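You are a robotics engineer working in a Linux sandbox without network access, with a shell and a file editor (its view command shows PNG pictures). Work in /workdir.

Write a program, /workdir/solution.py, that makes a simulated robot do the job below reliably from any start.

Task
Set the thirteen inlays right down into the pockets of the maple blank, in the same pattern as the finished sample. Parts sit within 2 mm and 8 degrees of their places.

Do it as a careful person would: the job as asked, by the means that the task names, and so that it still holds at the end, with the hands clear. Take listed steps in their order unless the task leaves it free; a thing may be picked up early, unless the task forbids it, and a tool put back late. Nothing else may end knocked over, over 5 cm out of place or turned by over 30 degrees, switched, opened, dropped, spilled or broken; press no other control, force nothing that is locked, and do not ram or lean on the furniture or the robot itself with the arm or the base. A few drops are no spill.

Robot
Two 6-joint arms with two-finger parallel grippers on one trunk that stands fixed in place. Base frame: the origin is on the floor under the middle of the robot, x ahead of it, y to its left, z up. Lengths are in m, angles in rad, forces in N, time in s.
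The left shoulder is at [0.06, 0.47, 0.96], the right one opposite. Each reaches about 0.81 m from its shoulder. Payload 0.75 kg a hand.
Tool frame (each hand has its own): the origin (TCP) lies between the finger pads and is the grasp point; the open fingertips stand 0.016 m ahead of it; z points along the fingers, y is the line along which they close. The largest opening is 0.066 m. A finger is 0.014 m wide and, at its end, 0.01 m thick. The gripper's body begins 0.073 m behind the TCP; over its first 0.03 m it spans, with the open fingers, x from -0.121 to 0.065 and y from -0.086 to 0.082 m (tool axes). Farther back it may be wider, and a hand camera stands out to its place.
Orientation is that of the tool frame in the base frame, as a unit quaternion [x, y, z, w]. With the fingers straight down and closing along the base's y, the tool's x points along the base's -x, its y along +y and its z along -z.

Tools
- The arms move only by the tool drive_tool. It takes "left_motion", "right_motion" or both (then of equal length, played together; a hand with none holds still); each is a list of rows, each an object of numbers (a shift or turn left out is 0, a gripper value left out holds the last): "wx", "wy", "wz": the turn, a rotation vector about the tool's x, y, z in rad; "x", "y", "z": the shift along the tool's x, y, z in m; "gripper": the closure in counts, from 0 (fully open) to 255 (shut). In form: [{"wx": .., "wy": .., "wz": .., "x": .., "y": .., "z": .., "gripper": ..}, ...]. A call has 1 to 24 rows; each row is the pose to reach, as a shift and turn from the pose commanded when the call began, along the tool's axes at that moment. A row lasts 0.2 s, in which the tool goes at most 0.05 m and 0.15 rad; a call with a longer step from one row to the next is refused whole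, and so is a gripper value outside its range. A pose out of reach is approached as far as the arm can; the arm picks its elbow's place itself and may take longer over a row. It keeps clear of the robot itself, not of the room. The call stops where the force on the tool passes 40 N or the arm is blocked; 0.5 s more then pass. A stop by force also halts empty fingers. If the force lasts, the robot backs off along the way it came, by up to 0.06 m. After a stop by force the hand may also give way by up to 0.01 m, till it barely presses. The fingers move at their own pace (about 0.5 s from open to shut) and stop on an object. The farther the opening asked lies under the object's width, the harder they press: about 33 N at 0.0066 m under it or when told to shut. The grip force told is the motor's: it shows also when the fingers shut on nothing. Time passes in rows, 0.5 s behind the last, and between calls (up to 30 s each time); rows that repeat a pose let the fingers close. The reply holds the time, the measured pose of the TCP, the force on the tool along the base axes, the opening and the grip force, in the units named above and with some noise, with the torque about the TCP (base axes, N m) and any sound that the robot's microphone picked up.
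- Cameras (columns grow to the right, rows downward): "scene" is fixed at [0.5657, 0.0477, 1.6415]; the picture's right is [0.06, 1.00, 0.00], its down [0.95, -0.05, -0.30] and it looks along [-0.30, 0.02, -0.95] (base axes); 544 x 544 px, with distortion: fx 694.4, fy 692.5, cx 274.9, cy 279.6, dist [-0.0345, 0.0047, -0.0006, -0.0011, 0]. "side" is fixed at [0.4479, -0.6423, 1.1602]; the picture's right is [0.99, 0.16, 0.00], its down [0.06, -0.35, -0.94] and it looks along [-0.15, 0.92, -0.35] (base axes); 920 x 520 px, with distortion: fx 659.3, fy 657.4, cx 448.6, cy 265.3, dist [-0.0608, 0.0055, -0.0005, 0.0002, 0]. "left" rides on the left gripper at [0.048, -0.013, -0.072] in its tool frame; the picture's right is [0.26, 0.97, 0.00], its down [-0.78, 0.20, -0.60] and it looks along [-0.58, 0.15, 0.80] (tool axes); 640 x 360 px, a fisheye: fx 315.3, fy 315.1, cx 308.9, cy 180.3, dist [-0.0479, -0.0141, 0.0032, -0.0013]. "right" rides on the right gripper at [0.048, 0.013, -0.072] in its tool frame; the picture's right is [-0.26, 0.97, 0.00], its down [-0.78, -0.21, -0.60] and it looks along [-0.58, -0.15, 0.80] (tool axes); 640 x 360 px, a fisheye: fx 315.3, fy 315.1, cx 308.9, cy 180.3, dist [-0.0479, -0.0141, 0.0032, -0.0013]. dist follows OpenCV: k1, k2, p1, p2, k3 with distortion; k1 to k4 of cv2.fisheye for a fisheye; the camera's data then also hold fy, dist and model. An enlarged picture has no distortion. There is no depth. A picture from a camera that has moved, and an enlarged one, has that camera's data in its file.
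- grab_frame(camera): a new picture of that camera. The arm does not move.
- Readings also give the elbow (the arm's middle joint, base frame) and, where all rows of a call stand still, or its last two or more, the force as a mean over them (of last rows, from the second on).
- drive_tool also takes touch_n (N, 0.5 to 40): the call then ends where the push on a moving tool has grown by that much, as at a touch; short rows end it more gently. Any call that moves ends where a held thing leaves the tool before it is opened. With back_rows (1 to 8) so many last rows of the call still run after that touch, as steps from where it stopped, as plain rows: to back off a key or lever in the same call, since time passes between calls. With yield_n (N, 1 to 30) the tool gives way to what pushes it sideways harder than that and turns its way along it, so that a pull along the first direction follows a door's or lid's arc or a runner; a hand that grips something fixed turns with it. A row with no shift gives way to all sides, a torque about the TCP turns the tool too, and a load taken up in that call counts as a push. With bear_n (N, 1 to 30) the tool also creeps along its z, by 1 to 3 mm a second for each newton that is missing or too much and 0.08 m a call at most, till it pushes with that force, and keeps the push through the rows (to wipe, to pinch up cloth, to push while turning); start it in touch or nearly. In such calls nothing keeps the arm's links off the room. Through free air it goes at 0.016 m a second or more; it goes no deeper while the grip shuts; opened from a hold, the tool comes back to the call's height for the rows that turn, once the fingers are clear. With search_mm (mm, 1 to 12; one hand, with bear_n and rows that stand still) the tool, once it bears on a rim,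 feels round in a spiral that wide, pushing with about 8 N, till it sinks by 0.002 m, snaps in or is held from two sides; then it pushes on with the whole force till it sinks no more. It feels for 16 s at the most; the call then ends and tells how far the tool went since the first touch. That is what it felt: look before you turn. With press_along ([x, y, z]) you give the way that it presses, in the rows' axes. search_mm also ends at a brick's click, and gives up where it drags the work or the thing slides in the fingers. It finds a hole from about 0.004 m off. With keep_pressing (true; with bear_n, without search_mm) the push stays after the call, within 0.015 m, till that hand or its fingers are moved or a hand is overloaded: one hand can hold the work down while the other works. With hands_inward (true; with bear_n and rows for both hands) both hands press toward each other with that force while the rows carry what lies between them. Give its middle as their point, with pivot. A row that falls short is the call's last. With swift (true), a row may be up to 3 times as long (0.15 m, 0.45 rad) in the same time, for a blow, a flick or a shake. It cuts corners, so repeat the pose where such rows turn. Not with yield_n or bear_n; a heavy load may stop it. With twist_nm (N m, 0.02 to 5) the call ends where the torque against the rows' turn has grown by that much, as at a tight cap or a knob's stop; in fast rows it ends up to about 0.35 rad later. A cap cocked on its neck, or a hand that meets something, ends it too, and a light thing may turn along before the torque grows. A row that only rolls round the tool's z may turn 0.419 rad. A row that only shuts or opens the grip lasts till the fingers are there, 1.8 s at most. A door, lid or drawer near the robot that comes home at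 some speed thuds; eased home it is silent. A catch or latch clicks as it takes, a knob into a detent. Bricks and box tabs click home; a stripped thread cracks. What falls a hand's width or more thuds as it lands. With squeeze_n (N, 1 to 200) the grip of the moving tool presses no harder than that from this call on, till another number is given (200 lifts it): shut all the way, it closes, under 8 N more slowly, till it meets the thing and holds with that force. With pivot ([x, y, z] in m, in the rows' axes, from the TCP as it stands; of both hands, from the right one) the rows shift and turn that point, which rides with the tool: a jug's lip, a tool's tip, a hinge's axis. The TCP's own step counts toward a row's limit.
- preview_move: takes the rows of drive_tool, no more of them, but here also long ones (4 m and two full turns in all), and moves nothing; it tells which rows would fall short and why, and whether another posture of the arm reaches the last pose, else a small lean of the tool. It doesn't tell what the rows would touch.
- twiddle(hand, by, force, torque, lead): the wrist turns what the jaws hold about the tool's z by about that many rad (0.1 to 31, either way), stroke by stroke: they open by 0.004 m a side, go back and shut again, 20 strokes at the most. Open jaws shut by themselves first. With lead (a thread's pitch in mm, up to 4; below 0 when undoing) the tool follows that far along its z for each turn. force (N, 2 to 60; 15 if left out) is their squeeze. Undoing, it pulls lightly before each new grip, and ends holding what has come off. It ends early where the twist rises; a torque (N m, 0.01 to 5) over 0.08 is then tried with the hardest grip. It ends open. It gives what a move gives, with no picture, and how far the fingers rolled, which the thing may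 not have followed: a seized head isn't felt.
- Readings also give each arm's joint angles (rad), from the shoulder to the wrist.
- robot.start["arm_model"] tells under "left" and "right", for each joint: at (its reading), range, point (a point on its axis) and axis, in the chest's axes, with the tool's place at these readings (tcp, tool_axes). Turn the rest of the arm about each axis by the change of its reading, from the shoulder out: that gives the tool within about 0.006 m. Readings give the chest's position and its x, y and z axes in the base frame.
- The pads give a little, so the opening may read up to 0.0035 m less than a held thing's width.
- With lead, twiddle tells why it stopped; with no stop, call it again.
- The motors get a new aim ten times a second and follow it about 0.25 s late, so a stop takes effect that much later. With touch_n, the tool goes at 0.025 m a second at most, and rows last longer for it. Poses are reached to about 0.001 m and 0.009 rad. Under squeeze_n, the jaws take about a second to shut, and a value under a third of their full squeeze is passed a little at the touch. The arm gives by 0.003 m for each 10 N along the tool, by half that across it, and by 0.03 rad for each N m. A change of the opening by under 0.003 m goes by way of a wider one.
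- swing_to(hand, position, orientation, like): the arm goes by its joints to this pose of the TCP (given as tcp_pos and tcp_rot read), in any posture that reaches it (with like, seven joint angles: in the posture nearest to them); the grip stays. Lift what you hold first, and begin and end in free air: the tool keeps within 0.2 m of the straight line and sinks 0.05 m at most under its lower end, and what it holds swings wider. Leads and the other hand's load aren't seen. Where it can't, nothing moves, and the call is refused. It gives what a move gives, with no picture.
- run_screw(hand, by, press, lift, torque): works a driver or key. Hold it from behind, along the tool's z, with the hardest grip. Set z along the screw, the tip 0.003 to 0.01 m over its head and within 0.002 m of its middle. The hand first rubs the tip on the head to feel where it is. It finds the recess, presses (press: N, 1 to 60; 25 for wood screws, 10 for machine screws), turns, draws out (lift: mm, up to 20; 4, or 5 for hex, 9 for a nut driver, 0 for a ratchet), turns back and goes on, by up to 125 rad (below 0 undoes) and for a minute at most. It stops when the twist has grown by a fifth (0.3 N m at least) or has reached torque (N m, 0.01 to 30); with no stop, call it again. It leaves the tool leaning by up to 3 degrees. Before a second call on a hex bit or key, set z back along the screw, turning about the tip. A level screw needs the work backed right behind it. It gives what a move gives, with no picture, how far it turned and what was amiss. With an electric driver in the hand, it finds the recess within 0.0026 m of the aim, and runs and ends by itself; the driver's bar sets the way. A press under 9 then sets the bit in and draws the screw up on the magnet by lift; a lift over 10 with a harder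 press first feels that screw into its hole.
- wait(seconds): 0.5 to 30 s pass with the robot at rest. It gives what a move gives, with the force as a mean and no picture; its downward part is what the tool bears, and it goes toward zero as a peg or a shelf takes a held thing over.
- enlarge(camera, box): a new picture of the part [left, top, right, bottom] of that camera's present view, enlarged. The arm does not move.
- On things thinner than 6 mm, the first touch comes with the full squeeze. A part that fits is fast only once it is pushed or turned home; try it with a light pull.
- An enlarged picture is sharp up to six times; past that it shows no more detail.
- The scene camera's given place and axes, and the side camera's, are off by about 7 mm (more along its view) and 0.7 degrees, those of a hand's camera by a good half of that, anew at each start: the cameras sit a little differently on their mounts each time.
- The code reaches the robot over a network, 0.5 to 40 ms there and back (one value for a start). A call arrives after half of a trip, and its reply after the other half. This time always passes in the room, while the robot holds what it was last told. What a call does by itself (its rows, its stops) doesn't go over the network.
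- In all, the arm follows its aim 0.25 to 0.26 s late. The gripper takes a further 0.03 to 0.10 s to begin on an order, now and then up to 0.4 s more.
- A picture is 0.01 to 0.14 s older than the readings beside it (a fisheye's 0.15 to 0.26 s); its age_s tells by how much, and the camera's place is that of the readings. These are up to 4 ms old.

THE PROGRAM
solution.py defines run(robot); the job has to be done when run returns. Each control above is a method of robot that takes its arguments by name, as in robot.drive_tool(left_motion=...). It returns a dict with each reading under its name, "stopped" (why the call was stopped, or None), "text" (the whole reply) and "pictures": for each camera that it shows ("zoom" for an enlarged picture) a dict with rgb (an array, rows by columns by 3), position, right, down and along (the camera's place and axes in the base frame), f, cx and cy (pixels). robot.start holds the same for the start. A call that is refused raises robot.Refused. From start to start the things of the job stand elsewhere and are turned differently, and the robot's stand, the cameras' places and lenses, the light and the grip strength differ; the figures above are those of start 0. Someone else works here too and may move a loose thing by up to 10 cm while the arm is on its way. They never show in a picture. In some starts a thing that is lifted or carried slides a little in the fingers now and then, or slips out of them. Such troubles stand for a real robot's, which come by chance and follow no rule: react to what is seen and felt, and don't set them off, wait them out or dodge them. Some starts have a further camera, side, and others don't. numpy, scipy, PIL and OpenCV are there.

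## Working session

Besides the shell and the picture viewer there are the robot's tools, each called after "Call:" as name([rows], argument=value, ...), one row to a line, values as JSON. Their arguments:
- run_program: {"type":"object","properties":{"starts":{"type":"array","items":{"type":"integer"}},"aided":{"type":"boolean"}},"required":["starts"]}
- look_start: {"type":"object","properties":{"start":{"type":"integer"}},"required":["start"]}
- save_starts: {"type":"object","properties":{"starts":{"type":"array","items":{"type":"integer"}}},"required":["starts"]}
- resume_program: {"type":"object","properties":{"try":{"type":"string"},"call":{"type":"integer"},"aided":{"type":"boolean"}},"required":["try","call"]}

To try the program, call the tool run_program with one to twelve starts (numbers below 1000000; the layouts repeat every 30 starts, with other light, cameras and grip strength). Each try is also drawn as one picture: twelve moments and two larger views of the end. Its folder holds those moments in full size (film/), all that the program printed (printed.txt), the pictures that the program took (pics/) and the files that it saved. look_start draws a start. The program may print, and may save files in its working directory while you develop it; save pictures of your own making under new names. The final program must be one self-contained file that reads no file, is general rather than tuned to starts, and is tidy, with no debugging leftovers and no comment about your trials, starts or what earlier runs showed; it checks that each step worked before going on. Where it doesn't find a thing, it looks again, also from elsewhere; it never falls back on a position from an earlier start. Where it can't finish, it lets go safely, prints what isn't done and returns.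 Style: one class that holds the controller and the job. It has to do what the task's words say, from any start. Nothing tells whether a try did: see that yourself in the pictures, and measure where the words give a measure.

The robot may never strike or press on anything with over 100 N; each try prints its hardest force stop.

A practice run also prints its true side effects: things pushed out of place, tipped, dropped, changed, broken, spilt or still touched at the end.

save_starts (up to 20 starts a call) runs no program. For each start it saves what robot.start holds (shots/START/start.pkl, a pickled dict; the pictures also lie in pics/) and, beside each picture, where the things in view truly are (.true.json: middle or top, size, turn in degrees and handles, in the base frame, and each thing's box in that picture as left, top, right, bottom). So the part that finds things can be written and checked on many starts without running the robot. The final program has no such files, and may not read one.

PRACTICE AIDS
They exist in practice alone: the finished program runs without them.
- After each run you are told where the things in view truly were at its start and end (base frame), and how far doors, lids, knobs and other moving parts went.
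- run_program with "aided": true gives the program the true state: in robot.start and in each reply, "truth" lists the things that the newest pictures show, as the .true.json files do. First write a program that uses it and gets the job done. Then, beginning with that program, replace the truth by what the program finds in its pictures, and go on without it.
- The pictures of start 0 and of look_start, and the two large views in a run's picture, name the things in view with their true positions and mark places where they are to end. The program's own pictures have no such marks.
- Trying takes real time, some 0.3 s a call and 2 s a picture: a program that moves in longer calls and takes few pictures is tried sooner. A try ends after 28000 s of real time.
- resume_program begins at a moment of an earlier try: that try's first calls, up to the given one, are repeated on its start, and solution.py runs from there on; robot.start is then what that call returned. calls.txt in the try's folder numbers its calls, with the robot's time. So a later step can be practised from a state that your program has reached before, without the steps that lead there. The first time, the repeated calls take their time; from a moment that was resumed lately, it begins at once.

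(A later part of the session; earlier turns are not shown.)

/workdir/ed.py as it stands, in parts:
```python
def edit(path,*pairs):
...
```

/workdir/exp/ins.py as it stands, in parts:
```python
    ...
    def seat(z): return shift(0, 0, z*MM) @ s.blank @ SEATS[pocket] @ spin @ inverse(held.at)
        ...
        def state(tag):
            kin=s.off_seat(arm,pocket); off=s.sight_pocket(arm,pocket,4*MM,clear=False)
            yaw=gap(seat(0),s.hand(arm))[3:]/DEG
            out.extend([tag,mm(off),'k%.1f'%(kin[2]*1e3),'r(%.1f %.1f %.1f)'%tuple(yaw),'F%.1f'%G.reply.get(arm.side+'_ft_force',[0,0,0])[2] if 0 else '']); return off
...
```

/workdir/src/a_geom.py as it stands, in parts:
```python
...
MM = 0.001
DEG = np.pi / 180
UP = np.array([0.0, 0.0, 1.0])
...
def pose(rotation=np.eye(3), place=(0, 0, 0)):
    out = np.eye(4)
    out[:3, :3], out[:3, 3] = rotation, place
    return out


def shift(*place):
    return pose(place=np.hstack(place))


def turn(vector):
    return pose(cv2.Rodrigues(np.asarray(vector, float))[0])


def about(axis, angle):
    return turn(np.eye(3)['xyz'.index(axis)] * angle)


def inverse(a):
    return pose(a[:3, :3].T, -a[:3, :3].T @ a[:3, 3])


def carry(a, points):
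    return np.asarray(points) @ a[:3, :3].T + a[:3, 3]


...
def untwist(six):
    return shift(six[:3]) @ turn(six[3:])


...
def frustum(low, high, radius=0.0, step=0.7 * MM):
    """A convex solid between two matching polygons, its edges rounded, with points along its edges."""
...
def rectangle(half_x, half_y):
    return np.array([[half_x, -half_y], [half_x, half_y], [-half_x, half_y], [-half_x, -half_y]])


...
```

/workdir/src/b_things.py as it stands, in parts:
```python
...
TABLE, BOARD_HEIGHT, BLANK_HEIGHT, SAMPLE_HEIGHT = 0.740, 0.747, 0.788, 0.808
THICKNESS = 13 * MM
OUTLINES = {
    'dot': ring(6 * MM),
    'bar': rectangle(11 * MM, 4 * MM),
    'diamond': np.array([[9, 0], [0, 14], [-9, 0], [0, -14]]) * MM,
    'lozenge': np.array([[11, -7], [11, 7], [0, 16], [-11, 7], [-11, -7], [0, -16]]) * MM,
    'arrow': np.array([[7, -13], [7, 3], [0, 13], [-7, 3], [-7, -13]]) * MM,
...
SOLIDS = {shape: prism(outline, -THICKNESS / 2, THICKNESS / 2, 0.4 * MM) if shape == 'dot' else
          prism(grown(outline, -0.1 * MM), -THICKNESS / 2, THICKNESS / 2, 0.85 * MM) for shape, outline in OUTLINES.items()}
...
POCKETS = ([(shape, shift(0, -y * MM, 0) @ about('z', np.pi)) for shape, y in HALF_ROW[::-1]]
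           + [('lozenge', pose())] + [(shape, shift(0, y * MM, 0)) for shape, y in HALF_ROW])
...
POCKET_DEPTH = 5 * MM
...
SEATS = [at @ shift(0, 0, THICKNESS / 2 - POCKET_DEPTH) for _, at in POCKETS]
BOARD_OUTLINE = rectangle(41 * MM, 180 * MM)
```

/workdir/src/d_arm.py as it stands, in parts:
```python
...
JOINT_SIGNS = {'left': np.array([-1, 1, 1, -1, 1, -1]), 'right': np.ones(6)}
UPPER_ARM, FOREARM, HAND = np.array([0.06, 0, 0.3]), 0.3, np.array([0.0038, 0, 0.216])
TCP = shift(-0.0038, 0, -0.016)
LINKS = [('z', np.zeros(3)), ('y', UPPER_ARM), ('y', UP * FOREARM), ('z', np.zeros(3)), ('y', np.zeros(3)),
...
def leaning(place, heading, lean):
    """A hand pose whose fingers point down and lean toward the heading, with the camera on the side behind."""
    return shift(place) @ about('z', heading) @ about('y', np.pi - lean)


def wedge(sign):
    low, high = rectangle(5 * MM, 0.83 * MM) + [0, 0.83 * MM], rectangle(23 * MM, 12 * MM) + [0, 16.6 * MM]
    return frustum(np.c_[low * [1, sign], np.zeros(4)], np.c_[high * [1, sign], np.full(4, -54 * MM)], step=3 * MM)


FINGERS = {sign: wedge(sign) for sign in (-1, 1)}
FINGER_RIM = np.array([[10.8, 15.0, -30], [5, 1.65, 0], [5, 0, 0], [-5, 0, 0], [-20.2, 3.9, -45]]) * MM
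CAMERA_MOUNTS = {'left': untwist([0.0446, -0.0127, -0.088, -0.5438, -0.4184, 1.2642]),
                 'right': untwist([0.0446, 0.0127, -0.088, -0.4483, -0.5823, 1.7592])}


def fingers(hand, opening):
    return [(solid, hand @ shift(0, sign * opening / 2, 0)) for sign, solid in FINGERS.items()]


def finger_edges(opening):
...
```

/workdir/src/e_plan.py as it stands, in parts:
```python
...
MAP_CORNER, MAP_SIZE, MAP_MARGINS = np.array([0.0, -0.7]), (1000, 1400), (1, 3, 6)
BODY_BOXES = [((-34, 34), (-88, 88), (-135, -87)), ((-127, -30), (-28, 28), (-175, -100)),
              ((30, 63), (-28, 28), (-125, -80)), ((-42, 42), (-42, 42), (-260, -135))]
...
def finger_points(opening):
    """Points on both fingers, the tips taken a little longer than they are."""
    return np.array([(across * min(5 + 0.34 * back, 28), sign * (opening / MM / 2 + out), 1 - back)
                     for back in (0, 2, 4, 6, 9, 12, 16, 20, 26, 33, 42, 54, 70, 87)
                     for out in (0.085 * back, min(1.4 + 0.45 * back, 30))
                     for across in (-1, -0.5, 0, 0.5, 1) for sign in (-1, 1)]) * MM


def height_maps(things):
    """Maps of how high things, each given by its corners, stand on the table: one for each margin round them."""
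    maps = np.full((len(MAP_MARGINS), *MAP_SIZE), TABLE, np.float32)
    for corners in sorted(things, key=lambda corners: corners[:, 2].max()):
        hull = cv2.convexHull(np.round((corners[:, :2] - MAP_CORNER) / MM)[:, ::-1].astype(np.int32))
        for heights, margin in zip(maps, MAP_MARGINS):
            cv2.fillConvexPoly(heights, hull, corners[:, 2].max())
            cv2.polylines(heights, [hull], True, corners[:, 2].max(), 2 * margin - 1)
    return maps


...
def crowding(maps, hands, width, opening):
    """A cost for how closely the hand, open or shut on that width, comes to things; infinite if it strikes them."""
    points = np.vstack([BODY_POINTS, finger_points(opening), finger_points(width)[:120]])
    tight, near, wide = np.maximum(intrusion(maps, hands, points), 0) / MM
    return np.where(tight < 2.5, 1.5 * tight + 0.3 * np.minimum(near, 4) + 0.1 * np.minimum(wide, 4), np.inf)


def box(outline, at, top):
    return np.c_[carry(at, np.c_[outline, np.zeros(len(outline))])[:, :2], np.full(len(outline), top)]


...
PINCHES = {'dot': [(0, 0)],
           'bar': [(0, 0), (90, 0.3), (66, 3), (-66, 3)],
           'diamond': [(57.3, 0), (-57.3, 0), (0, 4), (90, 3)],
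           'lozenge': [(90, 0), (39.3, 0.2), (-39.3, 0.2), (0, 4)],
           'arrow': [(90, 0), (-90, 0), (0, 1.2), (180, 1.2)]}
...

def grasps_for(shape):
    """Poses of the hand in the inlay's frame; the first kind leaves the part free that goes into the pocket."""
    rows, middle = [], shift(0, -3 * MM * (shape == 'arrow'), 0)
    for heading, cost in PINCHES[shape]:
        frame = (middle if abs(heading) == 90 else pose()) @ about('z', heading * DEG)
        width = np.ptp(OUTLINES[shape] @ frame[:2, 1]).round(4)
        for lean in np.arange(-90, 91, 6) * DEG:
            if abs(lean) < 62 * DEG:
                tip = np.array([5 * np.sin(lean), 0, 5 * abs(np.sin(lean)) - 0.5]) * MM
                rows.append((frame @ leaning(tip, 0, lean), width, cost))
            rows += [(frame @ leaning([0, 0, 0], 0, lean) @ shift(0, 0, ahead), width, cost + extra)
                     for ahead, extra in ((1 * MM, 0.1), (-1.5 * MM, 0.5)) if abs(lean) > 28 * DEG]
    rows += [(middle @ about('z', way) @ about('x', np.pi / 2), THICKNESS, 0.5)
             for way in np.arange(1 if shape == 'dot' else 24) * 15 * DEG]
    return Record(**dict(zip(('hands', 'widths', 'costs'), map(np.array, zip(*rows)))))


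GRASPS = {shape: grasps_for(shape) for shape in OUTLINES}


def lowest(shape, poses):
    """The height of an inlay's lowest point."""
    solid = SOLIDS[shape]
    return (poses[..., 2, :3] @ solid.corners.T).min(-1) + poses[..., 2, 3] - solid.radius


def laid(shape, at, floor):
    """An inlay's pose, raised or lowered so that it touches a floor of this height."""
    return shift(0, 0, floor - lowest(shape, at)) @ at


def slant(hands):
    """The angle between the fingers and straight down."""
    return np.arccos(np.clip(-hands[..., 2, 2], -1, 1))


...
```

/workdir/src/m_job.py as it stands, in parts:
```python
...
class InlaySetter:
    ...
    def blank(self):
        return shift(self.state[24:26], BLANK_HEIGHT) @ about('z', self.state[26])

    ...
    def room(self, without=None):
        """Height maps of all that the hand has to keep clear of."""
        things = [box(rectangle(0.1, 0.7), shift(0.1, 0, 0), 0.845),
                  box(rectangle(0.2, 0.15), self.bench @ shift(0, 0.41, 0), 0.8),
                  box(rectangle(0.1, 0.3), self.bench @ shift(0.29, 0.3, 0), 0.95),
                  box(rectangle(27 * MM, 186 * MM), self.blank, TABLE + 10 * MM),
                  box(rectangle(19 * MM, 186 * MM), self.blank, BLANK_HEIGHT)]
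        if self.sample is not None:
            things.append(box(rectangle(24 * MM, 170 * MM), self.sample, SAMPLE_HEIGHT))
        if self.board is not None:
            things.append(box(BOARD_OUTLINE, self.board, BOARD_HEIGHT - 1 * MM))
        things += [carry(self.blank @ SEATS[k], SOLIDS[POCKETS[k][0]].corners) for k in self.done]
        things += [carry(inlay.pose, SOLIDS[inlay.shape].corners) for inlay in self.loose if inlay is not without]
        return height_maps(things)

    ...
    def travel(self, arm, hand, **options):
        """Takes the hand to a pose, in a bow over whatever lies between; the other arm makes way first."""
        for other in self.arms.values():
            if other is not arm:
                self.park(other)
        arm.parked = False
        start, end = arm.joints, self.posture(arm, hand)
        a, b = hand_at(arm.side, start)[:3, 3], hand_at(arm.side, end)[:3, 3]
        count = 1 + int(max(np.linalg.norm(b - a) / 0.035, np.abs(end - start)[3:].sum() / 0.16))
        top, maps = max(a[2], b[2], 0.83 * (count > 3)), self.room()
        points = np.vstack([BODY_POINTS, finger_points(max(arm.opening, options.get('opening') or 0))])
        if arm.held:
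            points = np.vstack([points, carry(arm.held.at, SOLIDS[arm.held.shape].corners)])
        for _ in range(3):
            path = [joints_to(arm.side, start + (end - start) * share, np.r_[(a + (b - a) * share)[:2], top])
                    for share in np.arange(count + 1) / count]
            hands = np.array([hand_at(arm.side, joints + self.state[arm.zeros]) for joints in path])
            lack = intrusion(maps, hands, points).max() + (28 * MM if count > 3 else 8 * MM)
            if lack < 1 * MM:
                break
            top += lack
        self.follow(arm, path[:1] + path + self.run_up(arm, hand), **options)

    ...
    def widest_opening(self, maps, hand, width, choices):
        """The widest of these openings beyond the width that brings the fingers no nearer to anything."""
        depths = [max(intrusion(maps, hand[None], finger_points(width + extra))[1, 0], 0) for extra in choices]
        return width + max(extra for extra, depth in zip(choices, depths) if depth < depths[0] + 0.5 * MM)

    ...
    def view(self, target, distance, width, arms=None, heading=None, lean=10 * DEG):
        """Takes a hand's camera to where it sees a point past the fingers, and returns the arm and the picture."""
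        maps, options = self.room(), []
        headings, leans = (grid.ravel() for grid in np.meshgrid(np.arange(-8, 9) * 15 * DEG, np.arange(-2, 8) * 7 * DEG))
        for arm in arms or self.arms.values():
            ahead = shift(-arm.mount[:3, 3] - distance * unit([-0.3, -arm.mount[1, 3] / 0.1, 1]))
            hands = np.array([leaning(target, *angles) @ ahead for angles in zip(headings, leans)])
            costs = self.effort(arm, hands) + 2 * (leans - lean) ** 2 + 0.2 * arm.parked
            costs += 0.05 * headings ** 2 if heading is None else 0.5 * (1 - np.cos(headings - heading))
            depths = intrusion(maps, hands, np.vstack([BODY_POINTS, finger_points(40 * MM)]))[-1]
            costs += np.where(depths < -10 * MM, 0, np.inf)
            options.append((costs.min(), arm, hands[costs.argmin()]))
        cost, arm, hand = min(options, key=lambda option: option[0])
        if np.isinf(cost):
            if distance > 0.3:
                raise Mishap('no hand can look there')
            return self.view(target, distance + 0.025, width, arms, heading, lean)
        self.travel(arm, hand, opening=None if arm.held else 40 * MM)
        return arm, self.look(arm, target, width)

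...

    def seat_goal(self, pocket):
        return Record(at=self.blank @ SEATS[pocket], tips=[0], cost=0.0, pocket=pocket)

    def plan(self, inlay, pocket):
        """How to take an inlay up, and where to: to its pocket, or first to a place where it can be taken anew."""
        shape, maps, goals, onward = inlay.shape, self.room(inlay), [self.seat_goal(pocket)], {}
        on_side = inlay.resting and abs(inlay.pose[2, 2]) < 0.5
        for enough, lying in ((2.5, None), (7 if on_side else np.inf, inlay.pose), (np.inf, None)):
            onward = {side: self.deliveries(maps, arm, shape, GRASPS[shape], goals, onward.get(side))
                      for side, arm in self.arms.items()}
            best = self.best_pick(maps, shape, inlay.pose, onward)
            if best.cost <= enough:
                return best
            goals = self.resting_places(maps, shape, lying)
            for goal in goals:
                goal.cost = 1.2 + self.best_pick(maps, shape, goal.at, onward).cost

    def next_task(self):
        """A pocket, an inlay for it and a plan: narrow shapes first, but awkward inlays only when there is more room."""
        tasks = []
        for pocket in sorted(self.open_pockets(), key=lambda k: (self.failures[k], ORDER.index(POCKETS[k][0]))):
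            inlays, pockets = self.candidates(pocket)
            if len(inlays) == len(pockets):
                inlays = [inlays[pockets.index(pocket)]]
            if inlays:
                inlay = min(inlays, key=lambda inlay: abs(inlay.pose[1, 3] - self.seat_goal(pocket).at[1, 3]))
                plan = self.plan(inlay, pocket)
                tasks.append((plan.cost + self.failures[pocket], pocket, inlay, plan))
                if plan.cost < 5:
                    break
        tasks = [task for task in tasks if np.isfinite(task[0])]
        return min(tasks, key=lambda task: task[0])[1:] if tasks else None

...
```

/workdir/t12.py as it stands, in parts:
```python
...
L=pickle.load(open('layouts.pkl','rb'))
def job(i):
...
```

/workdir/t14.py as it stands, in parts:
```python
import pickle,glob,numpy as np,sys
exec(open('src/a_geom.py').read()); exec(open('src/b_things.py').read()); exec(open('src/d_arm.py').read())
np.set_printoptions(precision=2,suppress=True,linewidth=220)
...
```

```bash
cd /workdir && cat exp/devhead.py && cat exp/ins.py && cat exp/none.py && cat ed.py && cat dev.py && cat mk.sh lg.sh && cat t12.py && ls . runs
```

```text
# ======================================================================= development hooks
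import pickle, time, functools, traceback, os
np.set_printoptions(precision=4,suppress=True,linewidth=200)
def show(six): return '[%s |%s]'%(' '.join('%.1f'%x for x in six[:3]*1000),' '.join('%.1f'%x for x in six[3:]/DEG))
def mm(v): return '(%s)'%' '.join('%.1f'%x for x in np.asarray(v)*1000)
CALLS=open('calls.pkl','wb'); LOG=open('log.txt','w'); G=Record(n=0,clock=0,calls=0,job=None,pic=None,reply=None)
def say(*a): print('%4d %5.0f'%(G.calls,G.clock),*a,file=LOG,flush=True)
def overlay(p,f,good=(0,255,0)):
    if not hasattr(p,'im') or not hasattr(f,'edges'): return
    for q,h in zip(project(p,carry(f.at,f.edges.points)),f.hits):
        if np.abs(q).max()<5000: cv2.circle(p.im,tuple(np.round(q*16).astype(int)),12,good if h>0.4 else (255,0,255),-1,cv2.LINE_AA,4)
    cv2.imwrite('v%03d.jpg'%p.n,p.im)
def keep(p,**more):
    G.n+=1; p.n=G.n; G.pic=p; j=G.job
    pickle.dump(dict(rgb=cv2.imencode('.png',p.rgb)[1],f=p.f,centre=p.centre,at=p.at,blank=j.blank,board=j.board,bench=j.bench,sample=j.sample,done=set(j.done),call=G.calls,**more),open('k%03d.pkl'%p.n,'wb'))
    p.im=np.clip(255*(p.rgb[:,:,::-1]/255.)**0.7,0,255).astype(np.uint8); cv2.imwrite('v%03d.jpg'%p.n,p.im)
def tilt_of(T): return np.degrees(np.arccos(min(1,abs(T[2,2]))))
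def told(x): return '%s %s %s t%.0f y%.0f s%.2f'%(x.colour,x.shape,mm(x.pose[:3,3]),tilt_of(x.pose),np.degrees(np.arctan2(x.pose[1,0],x.pose[0,0])),x.support)
class Spy:
    def __init__(s,robot): s.r=robot; s.start=robot.start; s.Refused=robot.Refused
    def __getattr__(s,name):
        def call(**k):
            r=getattr(s.r,name)(**k); G.calls+=1; G.clock=r.get('clock',G.clock); G.reply=r
            for side,arm in G.job.arms.items() if G.job else ():
                if side+'_joint angles' in r and (side+'_motion' in k or k.get('camera')==side or k.get('hand')==side):
                    import sys; fr=sys._getframe(1); names=[]
                    while fr and len(names)<4:
                        if fr.f_code.co_name not in ('new','send','follow','<genexpr>'): names.append(fr.f_code.co_name)
                        fr=fr.f_back
                    q=np.array(r[side+'_joint angles'])[[0,1,3,4,5,6]]*JOINT_SIGNS[side]
                    pickle.dump(dict(n=G.calls,t=G.clock,name=name,who=names,side=side,q=q,F=r[side+'_ft_force'],T=r[side+'_ft_torque'],o=r[side+'_opening'],rows=k.get(side+'_motion'),cmd0=arm.command,hand=moved(hand_at(side,q+G.job.state[arm.zeros]),G.job.state[arm.flex]),stopped=r.get('stopped')),CALLS); CALLS.flush()
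            if r.get('stopped') or 'search_mm' in k:
                say('  !',name,r.get('stopped'),[l for l in r['text'].split('\n') if not l.startswith(('left','right','chest','clock','stopped'))])
            elif name=='drive_tool':
                x=[l for l in r['text'].split('\n') if l.strip() and not l.startswith(('left','right','chest','clock','stopped'))]
                if x: say('  ~',x)
            return r
        return call
def after(owner,name):
    def deco(hook):
        old=owner[name] if isinstance(owner,dict) else getattr(owner,name)
        def new(*a,**k):
            out=old(*a,**k); hook(out,*a,**k); return out
        owner.__setitem__(name,new) if isinstance(owner,dict) else setattr(owner,name,new)
    return deco
J=InlaySetter
@after(J,'look')
def _(p,s,arm,target,width): keep(p,arm={k:v for k,v in vars(arm).items() if k!='lens'})
@after(J,'overview')
def _(p,s): keep(p,arm={}); say('overview pic',p.n)
@after(globals(),'fit_pose')
def _(f,p,*a,**k): G.fit=f
@after(globals(),'refit_inlay')
def _(f,p,inlay,guess,*a,**k): f.guess=guess; G.refits=getattr(G,'refits',[])[-20:]+[f]
@after(J,'find_own_fingertips')
def _(ok,s,arm): overlay(G.pic,G.fit); say('fingertips',arm.side,ok,'%.2f'%G.fit.support,show(gap(CAMERA_MOUNTS[arm.side],arm.mount)))
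@after(J,'learn')
def _(o,s,arm,spot,surprise,information): G.surprise=surprise
@after(J,'fit_blank')
def _(ok,s,arm,p,pocket,*a,**k): overlay(p,G.fit,(255,255,0)); say('   blank pic',p.n,pocket,ok,'s%.2f n%d'%(G.fit.support,G.fit.count),show(G.surprise) if ok else '')
@after(J,'calibrate')
def _(o,s,arm): say('calibrated',arm.side,s.state[arm.zeros]/DEG,'blank',s.state[24:])
@after(J,'read_sample')
def _(o,s,p): say('sample',p.n,''.join((c or '?')[0] for c in s.colours),None if s.sample is None else twist(s.sample)[[0,1,5]])
@after(J,'note_inlays')
def _(found,s,p,*a):
    for f in found: overlay(p,f); say('   found pic',p.n,told(f))
@after(J,'plan')
def _(p,s,inlay,pocket):
    say('plan',pocket,told(inlay),'cost %.1f'%p.cost,*((p.arm.side,'w%.0f'%(p.width*1e3),'slant %.0f>%.0f'%(slant(p.hand)/DEG,slant(p.end@p.grasp)/DEG),'roll %.0f'%np.degrees(np.arcsin(p.hand[2,1])),'seat' if p.goal.pocket is not None else 'rest %s t%.0f'%(mm(p.end[:3,3]),tilt_of(p.end))) if np.isfinite(p.cost) else ()))
_track=J.track
def track(s,arm,inlay,reach):
    try: _track(s,arm,inlay,reach)
    finally: f=G.refits[-1]; overlay(G.pic,f); say('   track pic',G.pic.n,'s%.2f c%.2f n%d'%(f.support,f.coloured,f.count),show(gap(f.guess,f.pose)),'z %.1f'%(f.pose[2,3]*1e3))
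J.track=track
@after(J,'set_fingers')
def _(o,s,arm,opening,**k): say('   fingers %.1f -> %.1f'%(opening*1e3,arm.opening*1e3),'hand',mm(s.hand(arm)[:3,3]))
_held=J.refit_held
def refit_held(s,arm,p):
    before=arm.held.at; G.refits=[]; ok=_held(s,arm,p); H=s.hand(arm)@arm.held.at
    f=min(G.refits,key=lambda f:np.abs(f.pose-H).max()); overlay(p,f)
    say('   held pic',p.n,ok,'s%.2f c%.2f n%d'%(f.support,f.coloured,f.count),'first' if f is G.refits[0] else 'SLID(%.2f)'%G.refits[0].support,show(gap(before,arm.held.at)),'o%.1f'%(arm.opening*1e3)); return ok
J.refit_held=refit_held
@after(J,'sight_pocket')
def _(off,s,arm,pocket,reach,clear=True): say('  off',mm(off),'tilt %.1f'%tilt_of(s.hand(arm)@arm.held.at),'q',arm.joints.round(2))
@after(J,'sits')
def _(ok,s,p,pocket): f=G.refits[-1]; overlay(p,f); say('  SITS' if ok else '  NOT SITTING',pocket,'pic',p.n,'s%.2f c%.2f n%d'%(f.support,f.coloured,f.count),show(gap(f.guess,f.pose)))
def note(s,trouble): say('MISHAP',trouble); print('M%d'%G.calls,trouble)
J.note=note
def run(robot):
    G.job=J(Spy(robot)); t0=time.process_time()
    try: G.job.run()
    except Exception: say(traceback.format_exc()); raise
    say('END cpu %.0f'%(time.process_time()-t0))
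RES=open('res.txt','w')
def twisting(s,arm,hands,amp):
    path=[s.posture(arm,h) for h in hands]; n=len(path)
    for k in range(n-2):
        path[k][5]+=amp*DEG*(1 if k%4<2 else -1)*min(1,(n-2-k)/4)
    return path
def insert(s,arm,pocket,end):
    held=arm.held; rng=np.random.default_rng(pocket+int(1e5*s.state[24])%1000)
    s.travel(arm, shift(0, 0, POCKET_DEPTH + 14 * MM) @ end @ inverse(held.at))
    s.sight_pocket(arm, pocket, 5 * MM)
    way = s.best_delivery(arm, [s.seat_goal(pocket)]); spin = inverse(way.goal.at) @ way.end
    def seat(z): return shift(0, 0, z*MM) @ s.blank @ SEATS[pocket] @ spin @ inverse(held.at)
    for trial in range(9):
        mode=trial%3; out=[held.shape,'%.0f'%(slant(s.hand(arm))/DEG),'mode%d'%mode]
        for _ in range(3):
            s.settle(arm, seat(8), 1.0 * MM, 1.5 * MM)
            off=s.sight_pocket(arm, pocket, 3 * MM)
            if np.linalg.norm(off[:2]) < 1.5 * MM: break
        out+=['hover',mm(off)]
        def state(tag):
            kin=s.off_seat(arm,pocket); off=s.sight_pocket(arm,pocket,4*MM,clear=False)
            yaw=gap(seat(0),s.hand(arm))[3:]/DEG
            out.extend([tag,mm(off),'k%.1f'%(kin[2]*1e3),'r(%.1f %.1f %.1f)'%tuple(yaw),'F%.1f'%G.reply.get(arm.side+'_ft_force',[0,0,0])[2] if 0 else '']); return off
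        if mode==0: s.follow(arm,s.line(arm,seat(-2),2*MM),free=False)
        else:
            zs=[4.2,3.6,3,2.4,1.8,1.2,.6,0,-.6,-1.2,-1.8,-2,-2] if mode==1 else [4.5,4,3.5,3.2,3,2.8,2.6,2.4,2.2,2,1.8,1.6,1.4,1,0,-1,-2,-2]
            s.follow(arm,s.line(arm,seat(5),2*MM)+twisting(s,arm,[seat(z) for z in zs],3),free=False)
        off=state('down')
        if off[2]>2.3*MM:
            if mode==0 and trial%2:
                s.feel_in(arm,2.5); out.append('SANK' if 0 else ''); off=state('search')
                cmd=arm.command; d=-hand_at(arm.side,cmd)[2,:3]
                r=s.robot.drive_tool(**{arm.side+'_motion':[dict(zip('xyz',(d*k*3*MM).tolist())) for k in (1,2,3,4)]},touch_n=2); s.take_readings(r)
                out.append('touch:%s'%bool(r['stopped'])); arm.command=arm.joints
                s.send(arm,[s.posture(arm,shift(0,0,-2*MM)@s.hand(arm))-SAG]*2); arm.direction=np.zeros(6)
                b=s.off_seat(arm,pocket); s.withdraw(arm,9*MM); out+=['spring',mm(s.off_seat(arm,pocket)-b)]
            else:
                here=s.hand(arm); goal=seat(0); lat=np.r_[off[:2],0]; lat=unit(lat)*min(np.linalg.norm(lat),1.5*MM)
                hands=[shift(-lat*g+[0,0,z*MM])@goal for g,z in zip([0,.3,.6,.9,1.2,1.5,1.5,1.5,1.5,1.5,1.2,.8,.4,0,0,0],[2,2,2,2,2,2,2,1.5,1,.5,0,-.5,-1,-2,-2,-2])]
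                path=twisting(s,arm,hands,3); d=arm.direction.copy()
                s.send(arm,[q-SAG+d*STICTION*[0,1,1,0,0,0]+np.sign(path[7]-path[0])*STICTION*[1,0,0,1,1,0]*(3<k<12) for k,q in enumerate(path)])
                off=state('rub')
        print(*out,file=RES,flush=True)
        if s.off_seat(arm,pocket)[2]<7*MM: s.withdraw(arm,10*MM)
        s.sight_pocket(arm,pocket,4*MM)
    _insert(s,arm,pocket,end)
_insert=J.insert; J.insert=insert
_open=J.open_pockets
J.open_pockets=lambda s: [k for k in _open(s) if k in (4,9,7,6,0) and s.failures[k]<1]

def edit(path,*pairs):
    s=open('/workdir/'+path).read()
    for a,b in zip(pairs[::2],pairs[1::2]):
        if isinstance(a,tuple):
            i=s.index(a[0]); k=s.index(a[1],i+1) if a[1] else len(s); s=s[:i]+b+s[k:]
        else:
            assert s.count(a)==1,(s.count(a),a); s=s.replace(a,b)
    open('/workdir/'+path,'w').write(s)
import glob, json, pickle, time, sys
for f in sorted(glob.glob('/workdir/src/*.py')): exec(compile(open(f).read(),f,'exec'))
np.set_printoptions(precision=4,suppress=True,linewidth=200)
from mont import mont
def load(png):
    d=json.load(open(png[:-4]+'.json'))
    d={k:(np.array(v) if isinstance(v,list) else v) for k,v in d.items()}
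    d['rgb']=cv2.imread(png)[:,:,::-1].copy()
    return d
def draw(pic,fits,scale=1,gain=1.0):
    im=np.clip(pic.rgb[:,:,::-1].astype(np.float32)*gain,0,255).astype(np.uint8)
    if scale!=1: im=cv2.resize(im,None,fx=scale,fy=scale,interpolation=cv2.INTER_CUBIC)
    for f in fits:
        if f is None or not hasattr(f,'edges'): continue
        for p,h in zip(project(pic,carry(f.at,f.edges.points)),f.hits):
            if np.abs(p).max()<5000: cv2.circle(im,tuple(np.round(((p+0.5)*scale-0.5)*16).astype(int)),14,(0,255,0) if h>0.4 else (255,0,255),-1,cv2.LINE_AA,4)
    return im
def show(six): return '[%s |%s]'%(' '.join('%6.2f'%x for x in six[:3]*1000),' '.join('%6.2f'%x for x in six[3:]/DEG))
def kpic(run,n):
    d=pickle.load(open(glob.glob(f'/workdir/runs/{run:03d}_*' if isinstance(run,int) else f'/workdir/runs/{run}')[0]+f'/k{n:03d}.pkl','rb'))
    p=developed(cv2.imdecode(d['rgb'],1),d['f'],d['centre'],d['at']); p.n=n
    return p,Record(**d['arm']),d
#!/bin/bash
cd /workdir; (for f in src/*.py; do cat $f; echo; echo; done; [ -n "$1" ] && cat exp/devhead.py "$@") > solution.py
#!/bin/bash
# lg.sh RUN START FROM TO : compact log between calls
awk -v a=${3:-0} -v b=${4:-99999} '$1+0>=a && $1+0<=b' /workdir/runs/$(printf %03d $1)_start$2/log.txt | sed -e 's/ drive_tool stopped in row . (.* hand): it sank.*measured one/ SANK/' -e "s/'the [a-z]* tool went since the first touch: //" -e 's/ q \[.*//' -e 's/  */ /g' | cut -c1-200
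# offline planning over the layouts (flat and lying inlays from truth)
from dev import *
L=pickle.load(open('layouts.pkl','rb'))
def job(i):
    class R: start=pickle.load(open(f'/workdir/shots/{i}/start.pkl','rb'))
    j=InlaySetter(R); p=as_picture(R.start['pictures']['scene'])
    sc,B=match_row(p,contrast(p,8),shift(.55,0,.788),(.2,.25),np.arange(-10,11)*DEG)
    j.assume_blank(B); j.bench=j.blank; j.colours='red black teal purple black red teal red black purple teal black red'.split()
    j.find_board(p); j.sample=j.blank@shift(.1,0,.02)
    for t in L[i]:
        if not t['name'].endswith(' inlay'): continue
        c,sh=t['name'].split()[:2]; T=shift(t['centre'])@about('z',(t['yaw']+90)*DEG)
        if t['tilt']>70:
            n=np.r_[side_normals(OUTLINES[sh])[1 if sh=='bar' else 0],0]; T=T@turn(np.cross(n,-UP)*np.pi/2); T=laid(sh,T,TABLE if t['centre'][2]<.7505 else BOARD_HEIGHT)
        elif t['tilt']>5: T=T@turn(np.r_[ring(1,7)[i%7],0]*t['tilt']*DEG)
        j.loose.append(Record(colour=c,shape=sh,pose=T,resting=not 5<t['tilt']<70,support=1.,tilt=t['tilt']))
    return j
if __name__=='__main__':
  for i in map(int,sys.argv[1:]):
    j=job(i); out=[]; t0=time.time()
    while j.open_pockets():
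        task=j.next_task()
        if task is None:
            for x in j.loose:
                free={s:Record(costs=np.zeros(len(GRASPS[x.shape].costs)),goals=[None]*999,poses=np.zeros((999,4,4))) for s in SIDES}
                puts=[min(j.deliveries(j.room(),a,x.shape,GRASPS[x.shape],[j.seat_goal(k)]).costs.min() for a in j.arms.values()) for k in j.candidates([k for k in range(13) if j.kind(k)==(x.colour,x.shape)][0])[1]]
                out.append(f"\n   STUCK {x.shape} {x.tilt} rel {carry(inverse(j.blank),x.pose[:3,3])*1000} abs {x.pose[:2,3]} pick {j.best_pick(j.room(x),x.shape,x.pose,free).cost:.1f} puts {np.array(puts)}")
            break
        k,inl,pl=task; o=f"{inl.shape[:2]}{k}{'' if inl.tilt==0 else '/%d'%inl.tilt}:{pl.cost:.1f}"
        n=0
        while pl.goal.pocket is None and n<4:
            inl.pose=pl.goal.at; inl.resting=True; pl=j.plan(inl,k); o+='>'; n+=1
        (out if pl.cost>2.5 or n>1 or float(o.split(':')[1].strip('>'))>4 else []).append(o+f"{pl.arm.side[0]}{slant(pl.end@pl.grasp)/DEG:.0f}"); j.forget(inl); j.done.add(k)
    print(i,'%.3f %.0fs'%(j.blank[0,3],time.time()-t0),' '.join(out),flush=True)
.:
cal1.pkl
dev.py
dry.py
ed.py
exp
kin.py
layouts.pkl
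lg.sh
mk.sh
mont.py
pics
runs
shots
solution.py
src
start0
t1.py
t10.py
t11.py
t12.py
t13.py
t14.py
t15.py
t16.py
t17.py
t18.py
t2.py
t3.py
t4.py
t5.py
t6.py
t7.py
t8.py
t9.py
v.py

runs:
003_start0
004_start0
005_start0
005_start14
005_start7
006_start0
006_start30
006_start60
007_start0
007_start14
007_start7
008_start0
008_start14
008_start7
009_start0
010_start0
011_start0
012_start0
013_start101
013_start103
013_start104
013_start105
013_start108
013_start116
013_start117
013_start119
013_start95
013_start98
014_start1
014_start17
015_start1
015_start12
015_start17
016_start0
017_start1
017_start10
017_start17
018_start17
018_start47
```

```bash
cd /workdir && cp -r src src_old && cat > /tmp/e1.py <<'EOF'
from ed import edit
edit('src/d_arm.py',
"np.array([0.0038, 0, 0.216])\nTCP = shift(-0.0038, 0, -0.016)", "np.array([0, 0, 0.216])\nTCP = shift(0, 0, -0.016)",
("def wedge(sign):", "def fingers(hand"), '''def wedge(sign):
    """A finger as it looks; its pad, which is what touches things, is blunter."""
    low = rectangle(5 * MM, 0.83 * MM) + [3.8 * MM, 0.83 * MM]
    high = rectangle(23 * MM, 12 * MM) + [3.8 * MM, 16.6 * MM]
    return frustum(np.c_[low * [1, sign], np.zeros(4)], np.c_[high * [1, sign], np.full(4, -54 * MM)], step=3 * MM)


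FINGERS = {sign: wedge(sign) for sign in (-1, 1)}
FINGER_RIM = np.array([[14.6, 15.0, -30], [8.8, 1.65, 0], [8.8, 0, 0], [-1.2, 0, 0], [-16.4, 3.9, -45]]) * MM
PAD_HALF_WIDTH, PAD_THICKNESS = 7 * MM, 10 * MM
CAMERA_MOUNTS = {'left': untwist([0.0484, -0.0127, -0.088, -0.5438, -0.4184, 1.2642]),
                 'right': untwist([0.0484, 0.0127, -0.088, -0.4483, -0.5823, 1.7592])}


''')
edit('src/e_plan.py',
("BODY_BOXES = ", "def height_maps"), '''BODY_BOXES = [((-30, 38), (-88, 88), (-135, -87)), ((-123, -26), (-28, 28), (-175, -100)),
              ((34, 67), (-28, 28), (-125, -80)), ((-42, 44), (-42, 42), (-260, -135))]
BODY_POINTS = np.array([(x, y, z) for xs, ys, zs in BODY_BOXES for z in zs
                        for x in np.linspace(*xs, 6) for y in np.linspace(*ys, 2 + (ys[1] - ys[0]) // 14)]) * MM
PAD_POINTS = np.array([(across * PAD_HALF_WIDTH, out * PAD_THICKNESS, -back * MM) for back in (0, 3, 6, 10, 14)
                       for across in (-1, -0.5, 0, 0.5, 1) for out in (0, 0.5, 1) if not back or abs(across) == 1])
SHANK_POINTS = np.array([(3.8 + across * min(5 + 0.34 * back, 28), out, -back) for back in (18, 24, 32, 42, 54, 70, 87)
                         for across in (-1, -0.5, 0, 0.5, 1) for out in (0, min(2 + 0.45 * back, 30))]) * MM


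def on_both_fingers(points, opening):
    points = points + [0, opening / 2, 0]
    return np.vstack([points, points * [1, -1, 1]])


def hand_points(opening):
    return np.vstack([BODY_POINTS, on_both_fingers(np.vstack([PAD_POINTS, SHANK_POINTS]), opening)])


''',
"np.vstack([BODY_POINTS, finger_points(opening), finger_points(width)[:120]])", "np.vstack([hand_points(opening), on_both_fingers(PAD_POINTS, width)])",
"[(0, 0), (90, 0.3), (66, 3), (-66, 3)]", "[(0, 0), (90, 0.3)]",
("def grasps_for", "GRASPS = "), '''def grasps_for(shape):
    """Poses of the hand in the inlay's frame, each with the width that it grips and a cost.

    The first kind leaves the part free that goes into the pocket. The second keeps the pads off the floor both
    when the inlay lies on its side and when it stands. The third holds it by its top and bottom.
    """
    rows, middle = [], shift(0, -3 * MM * (shape == 'arrow'), 0)
    for heading, cost in PINCHES[shape]:
        frame = (middle if abs(heading) == 90 else pose()) @ about('z', heading * DEG)
        along, across = ((OUTLINES[shape] - frame[:2, 3]) @ frame[:2, :2]).T
        width = np.ptp(across).round(4)
        for lean in np.arange(-90, 91, 6) * DEG:
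            way, rise, run = np.sign(lean), PAD_HALF_WIDTH * abs(np.sin(lean)), PAD_HALF_WIDTH * np.cos(lean)
            if abs(lean) < 62 * DEG:
                rows.append((frame @ leaning([way * rise, 0, rise + 0.3 * MM], 0, lean), width, cost))
            if abs(lean) > 28 * DEG:
                tip = [way * min(1 * MM, (way * along).max() - 1.3 * MM - run), 0, max(-1 * MM, rise - 5.2 * MM)]
                rows += [(frame @ leaning(tip, 0, lean) @ shift(0, 0, -back), width, cost + extra)
                         for back, extra in ((0, 0.1), (1.5 * MM, 0.5))]
    rows += [(middle @ about('z', way) @ about('x', np.pi / 2), THICKNESS, 0.5)
             for way in np.arange(1 if shape == 'dot' else 24) * 15 * DEG]
    return Record(**dict(zip(('hands', 'widths', 'costs'), map(np.array, zip(*rows)))))


''')
edit('src/m_job.py',
"np.vstack([BODY_POINTS, finger_points(max(arm.opening, options.get('opening') or 0))])", "hand_points(max(arm.opening, options.get('opening') or 0))",
"finger_points(width + extra))", "hand_points(width + extra))",
"np.vstack([BODY_POINTS, finger_points(40 * MM)])", "hand_points(40 * MM)",
"                  box(rectangle(0.1, 0.3), self.bench @ shift(0.29, 0.3, 0), 0.95),\n",
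"                  box(rectangle(0.03, 0.15), self.bench @ shift(0.045, 0.4, 0), 0.85),\n                  box(rectangle(0.1, 0.3), self.bench @ shift(0.29, 0.3, 0), 0.95),\n",
)
EOF
PYTHONPATH=. python3 /tmp/e1.py && grep -n "finger_points\|BODY_CORNERS" src/*.py; (python3 t12.py 0 1 2 3 4 5 6 7 8 9 10 11 12 13 14 > /tmp/a.txt 2>&1 & python3 t12.py 15 16 17 18 19 20 21 22 23 24 25 26 27 28 29 > /tmp/b.txt 2>&1; wait); cat /tmp/a.txt /tmp/b.txt
```

```text
0 0.551 4s 
1 0.552 2s 
2 0.554 4s 
3 0.610 4s 
   STUCK arrow 0 rel [-77.  69. -35.] abs [0.533 0.115] pick 0.1 puts [inf] 
   STUCK bar 0 rel [-173. -113.  -42.] abs [ 0.437 -0.067] pick 0.0 puts [inf]
4 0.501 5s 
5 0.550 5s 
6 0.504 6s di3/90:4.1>r18
7 0.594 6s 
8 0.605 11s 
   STUCK bar 0 rel [-65.9562 -35.1916 -35.    ] abs [ 0.538 -0.117] pick 0.0 puts [inf] 
   STUCK arrow 90 rel [-78.8293 186.6175 -41.1   ] abs [0.529 0.105] pick 0.5 puts [inf]
9 0.576 4s 
10 0.606 6s ar0:4.3>r42 
   STUCK bar 24 rel [-172. -171.  -38.] abs [ 0.434 -0.133] pick 0.4 puts [inf]
11 0.500 1s 
12 0.560 3s 
13 0.549 4s 
14 0.593 19s ba4:4.8>r54 di9/90:5.3>l24
15 0.510 78s di9/90:4.2>l18 di3/90:5.1>r18 ba2/90:7.3>>r18
16 0.544 5s 
17 0.502 2s 
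18 0.447 3s ar12/90:5.7>l6
19 0.548 2s 
20 0.510 22s do7/90:5.2>l24 di3/90:5.5>r18
21 0.504 1s 
22 0.594 2s ba4/29:2.9r54
23 0.496 4s 
24 0.612 20s di9/90:5.8>l48 ar0/90:8.7>r24 
   STUCK bar 0 rel [-188.  144.  -42.] abs [0.424 0.078] pick 0.0 puts [inf] 
   STUCK bar 0 rel [-95. -14. -35.] abs [ 0.517 -0.08 ] pick 0.0 puts [inf] 
   STUCK arrow 0 rel [-121.  164.  -35.] abs [0.491 0.098] pick 0.0 puts [inf]
25 0.550 3s 
26 0.466 1s 
27 0.534 11s do1/90:5.9>r0 ar12/90:6.6>l36
28 0.594 5s ba10:3.8>l48 
   STUCK arrow 0 rel [-63. 203. -42.] abs [0.531 0.129] pick 0.4 puts [inf]
29 0.536 4s 
```

```bash
cd /workdir && cat > t19.py <<'EOF'
from t12 import *
print([ (t['name'],t.get('size')) for t in L[8] if 'inlay' not in t['name']])
for i in range(30):
    j=job(i); B=inverse(j.blank)
    c=carry(B@j.board,np.c_[BOARD_OUTLINE,np.zeros(4)])
    near=sorted([(round(carry(B@x.pose,SOLIDS[x.shape].corners)[:,0].max()*1e3),round(carry(B,x.pose[:3,3])[1]*1e3)) for x in j.loose],reverse=True)[:3]
    print(i,'blank %.3f %.3f yaw %.1f'%(*j.blank[:2,3],j.state[26]/DEG),'board far corners',(c[:2,:2]*1e3).round().ravel(),'inlays',near)
EOF
python3 t19.py
```

```text
[('green cue tip', [0.014, 0.014, 0.008]), ('blue cue tip', [0.014, 0.014, 0.008]), ('white ferrule', [0.013, 0.013, 0.019])]
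0 blank 0.551 0.042 yaw 1.0 board far corners [ -59. -180.  -59.  180.] inlays [(-34, 178), (-44, -84), (-53, 75)]
1 blank 0.552 0.036 yaw 0.0 board far corners [ -59. -180.  -59.  180.] inlays [(-56, -176), (-65, -102), (-73, 77)]
2 blank 0.554 -0.018 yaw 0.0 board far corners [ -61. -180.  -61.  180.] inlays [(-42, 72), (-45, -146), (-46, 105)]
3 blank 0.610 0.046 yaw 0.0 board far corners [ -54. -177.  -48.  183.] inlays [(-55, 120), (-71, 69), (-74, -35)]
4 blank 0.501 0.043 yaw -1.0 board far corners [ -58. -181.  -64.  179.] inlays [(59, -12), (-38, 160), (-55, 74)]
5 blank 0.550 -0.080 yaw 0.0 board far corners [ -63. -182.  -63.  178.] inlays [(66, -70), (-39, -58), (-54, 201)]
6 blank 0.504 0.025 yaw -1.0 board far corners [ -41. -176.  -53.  184.] inlays [(-58, -117), (-62, -65), (-65, -13)]
7 blank 0.594 -0.018 yaw 0.0 board far corners [ -63. -178.  -63.  182.] inlays [(-58, -94), (-64, 133), (-65, 81)]
8 blank 0.605 -0.083 yaw -1.0 board far corners [ -41. -205.  -48.  155.] inlays [(-49, 113), (-57, -139), (-60, -87)]
9 blank 0.576 -0.016 yaw 0.0 board far corners [ -61. -180.  -61.  180.] inlays [(-96, 131), (-97, 79), (-97, -129)]
10 blank 0.606 0.038 yaw 0.0 board far corners [ -75. -192.  -75.  168.] inlays [(-82, -164), (-90, 116), (-92, 64)]
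11 blank 0.500 -0.105 yaw 1.0 board far corners [ -87. -195.  -50.  163.] inlays [(-45, 62), (-61, 163), (-65, 16)]
12 blank 0.560 0.040 yaw 0.0 board far corners [ -59. -180.  -59.  180.] inlays [(-59, 196), (-81, 73), (-81, 21)]
13 blank 0.549 -0.070 yaw -1.0 board far corners [ -79. -210.  -54.  149.] inlays [(-56, 5), (-65, 135), (-65, -38)]
14 blank 0.593 0.037 yaw 1.0 board far corners [ -59. -166.  -59.  194.] inlays [(-29, -85), (-61, 90), (-63, 38)]
15 blank 0.510 0.036 yaw 0.0 board far corners [ -76. -178.  -82.  182.] inlays [(-53, -123), (-62, -91), (-99, 140)]
16 blank 0.544 -0.012 yaw 0.0 board far corners [ -66. -155.  -54.  205.] inlays [(-60, 100), (-63, 48), (-66, 192)]
17 blank 0.502 -0.070 yaw 0.0 board far corners [ -59. -180.  -59.  180.] inlays [(-39, -156), (-68, -93), (-73, 83)]
18 blank 0.447 -0.068 yaw 1.0 board far corners [ -60. -186.  -47.  174.] inlays [(-40, 195), (-42, -18), (-44, 64)]
19 blank 0.548 0.094 yaw 0.0 board far corners [ -54. -169.  -60.  191.] inlays [(-64, -131), (-65, 129), (-65, 25)]
20 blank 0.510 -0.016 yaw 0.0 board far corners [ -61. -180.  -61.  180.] inlays [(-48, 57), (-66, 97), (-82, -25)]
21 blank 0.504 -0.017 yaw -1.0 board far corners [ -56. -183.  -62.  177.] inlays [(-44, 53), (-44, -119), (-67, 92)]
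22 blank 0.594 0.034 yaw 0.0 board far corners [ -82. -182.  -76.  178.] inlays [(-40, -173), (-68, -43), (-72, 172)]
23 blank 0.496 0.080 yaw 0.0 board far corners [ -63. -180.  -63.  180.] inlays [(-48, 71), (-54, -8), (-64, 197)]
24 blank 0.612 -0.066 yaw 0.0 board far corners [ -65. -170.  -65.  190.] inlays [(-50, 82), (-76, -102), (-90, -14)]
25 blank 0.550 -0.116 yaw 0.0 board far corners [ -53. -172.  -66.  187.] inlays [(-34, -106), (-56, 193), (-70, -69)]
26 blank 0.466 -0.015 yaw -1.0 board far corners [ -54. -175.  -48.  185.] inlays [(-64, 90), (-76, 188), (-76, 28)]
27 blank 0.534 -0.128 yaw 0.0 board far corners [ -46. -177.  -52.  183.] inlays [(-35, -143), (-40, -29), (-44, 41)]
28 blank 0.594 -0.074 yaw 0.0 board far corners [ -89. -162.  -76.  197.] inlays [(-42, -134), (-56, 203), (-63, -190)]
29 blank 0.536 0.042 yaw 0.0 board far corners [ -57. -180.  -57.  180.] inlays [(-25, -106), (-28, 22), (-57, 71)]
```

```bash
cd /workdir && ls shots/8 shots/8/pics; python3 -c "
import cv2
a=cv2.imread('shots/8/pics/'+sorted(__import__('os').listdir('shots/8/pics'))[0].replace('.json','.png').replace('.true',''))
import glob
fs=glob.glob('shots/8/pics/*scene.png')+glob.glob('shots/24/pics/*scene.png')
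ims=[cv2.resize(cv2.imread(f)[110:440,60:480],None,fx=2,fy=2,interpolation=cv2.INTER_CUBIC) for f in fs]
cv2.imwrite('/tmp/m.png',cv2.hconcat(ims))
"
```

```text
shots/8:
pics
start.pkl

shots/8/pics:
000_left.json
000_left.png
000_left.true.json
000_right.json
000_right.png
000_right.true.json
000_scene.json
000_scene.png
000_scene.true.json
000_side.json
000_side.png
000_side.true.json
```

View /tmp/m.png

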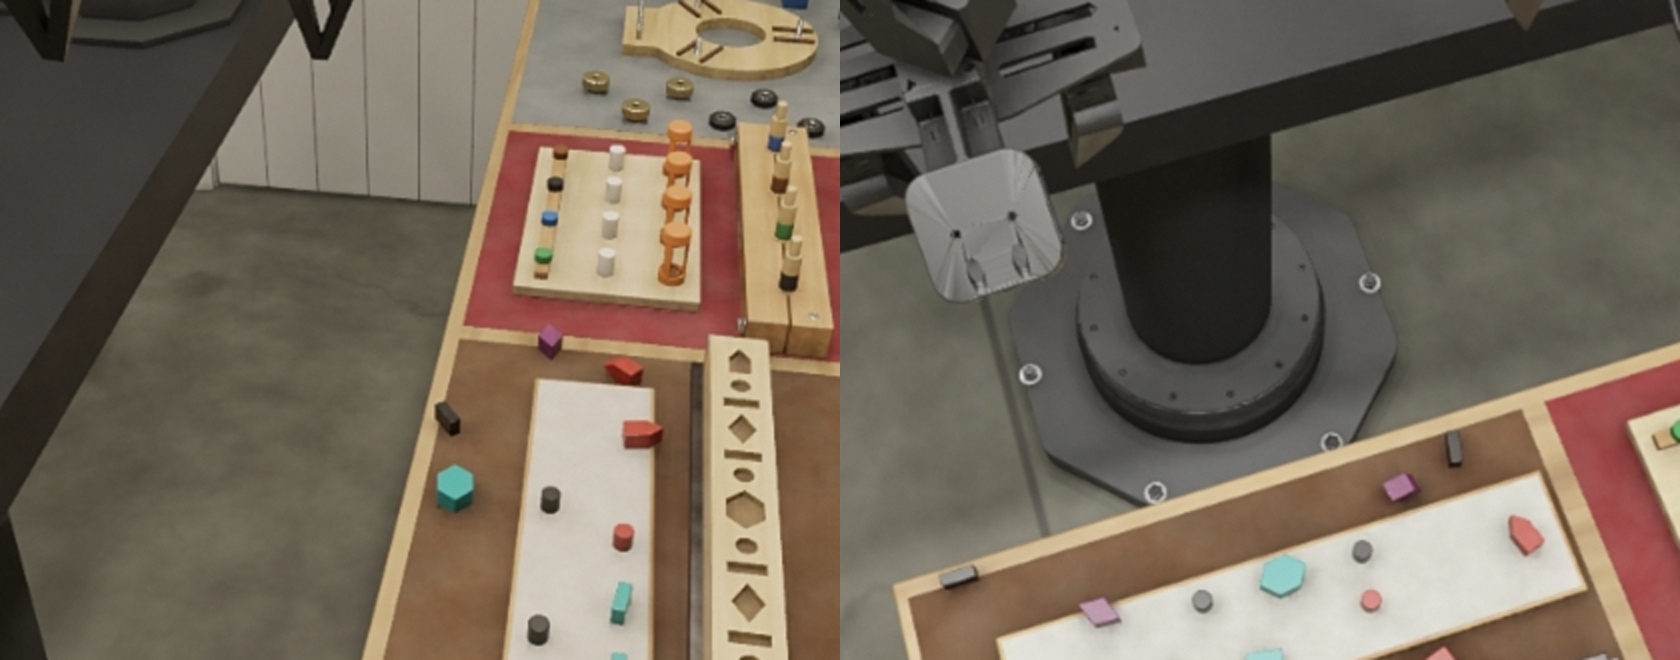

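```bash
cd /workdir && cat > /tmp/e2.py <<'EOF'
from ed import edit
edit('src/m_job.py',
("    def seat_goal(self", "    def plan(self"), '''    def seat(self, pocket):
        return self.blank @ SEATS[pocket]

    def seat_goals(self, pocket):
        """Goals in a pocket: upright or, at a cost, a little tilted, which lets the arm reach farther."""
        shape, entries = POCKETS[pocket][0], [(pose(), 0.0)]
        for axis, sign in ((0, 1), (0, -1), (1, -1)):
            entries += [(turn(SEATS[pocket][axis, :3] * sign * tilt), 0.8 + 40 * tilt ** 2)
                        for tilt in np.array([5, 9, 12, 16]) * DEG
                        if OUTLINES[shape][:, 1 - axis].max() * np.sin(tilt) < 2.4 * MM]
        return [Record(at=laid(shape, self.seat(pocket) @ shift(-5 * MM * UP) @ entry @ shift(5 * MM * UP),
                               BLANK_HEIGHT - POCKET_DEPTH), tips=[0], cost=cost, pocket=pocket) for entry, cost in entries]

''',
"self.room(inlay), [self.seat_goal(pocket)], {}", "self.room(inlay), self.seat_goals(pocket), {}",
"self.seat_goal(pocket).at[1, 3]", "self.seat(pocket)[1, 3]")
edit('t12.py', "[j.seat_goal(k)]", "j.seat_goals(k)", '{slant(pl.end@pl.grasp)/DEG:.0f}"', '{slant(pl.end@pl.grasp)/DEG:.0f}t{np.degrees(np.arccos(abs(pl.end[2,2]))):.0f}"', "pl.cost>2.5","pl.cost>2.2")
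EOF
PYTHONPATH=. python3 /tmp/e2.py; (python3 t12.py 3 7 8 9 10 1 > /tmp/a.txt 2>&1 & python3 t12.py 14 22 24 28 12 > /tmp/b.txt 2>&1; wait); cat /tmp/a.txt /tmp/b.txt
```

```text
3 0.610 12s do5:2.3r48t0 ar0:5.0>r42t5 
   STUCK bar 0 rel [-173. -113.  -42.] abs [ 0.437 -0.067] pick 0.0 puts [inf]
7 0.594 5s 
8 0.605 19s ba8:3.6r42t5 ar12/90:9.0>>l37t9 
   STUCK bar 0 rel [-65.9562 -35.1916 -35.    ] abs [ 0.538 -0.117] pick 0.0 puts [inf]
9 0.576 5s 
10 0.606 11s ar0:4.0>r42t5 
   STUCK bar 24 rel [-172. -171.  -38.] abs [ 0.434 -0.133] pick 0.4 puts [inf]
1 0.552 7s 
14 0.593 16s ba4:4.3r43t9 di9/90:5.3>l24t0
22 0.594 4s ba4/29:2.8r48t5
24 0.612 27s ba10:4.8>l43t9 ar12:4.3l26t9 di9/90:5.8>l48t0 ar0/90:8.7>r24t0 
   STUCK bar 0 rel [-188.  144.  -42.] abs [0.424 0.078] pick 0.0 puts [inf]
28 0.594 10s ba10:3.8>l42t5 ar12:4.6>l37t9
12 0.560 4s 
```

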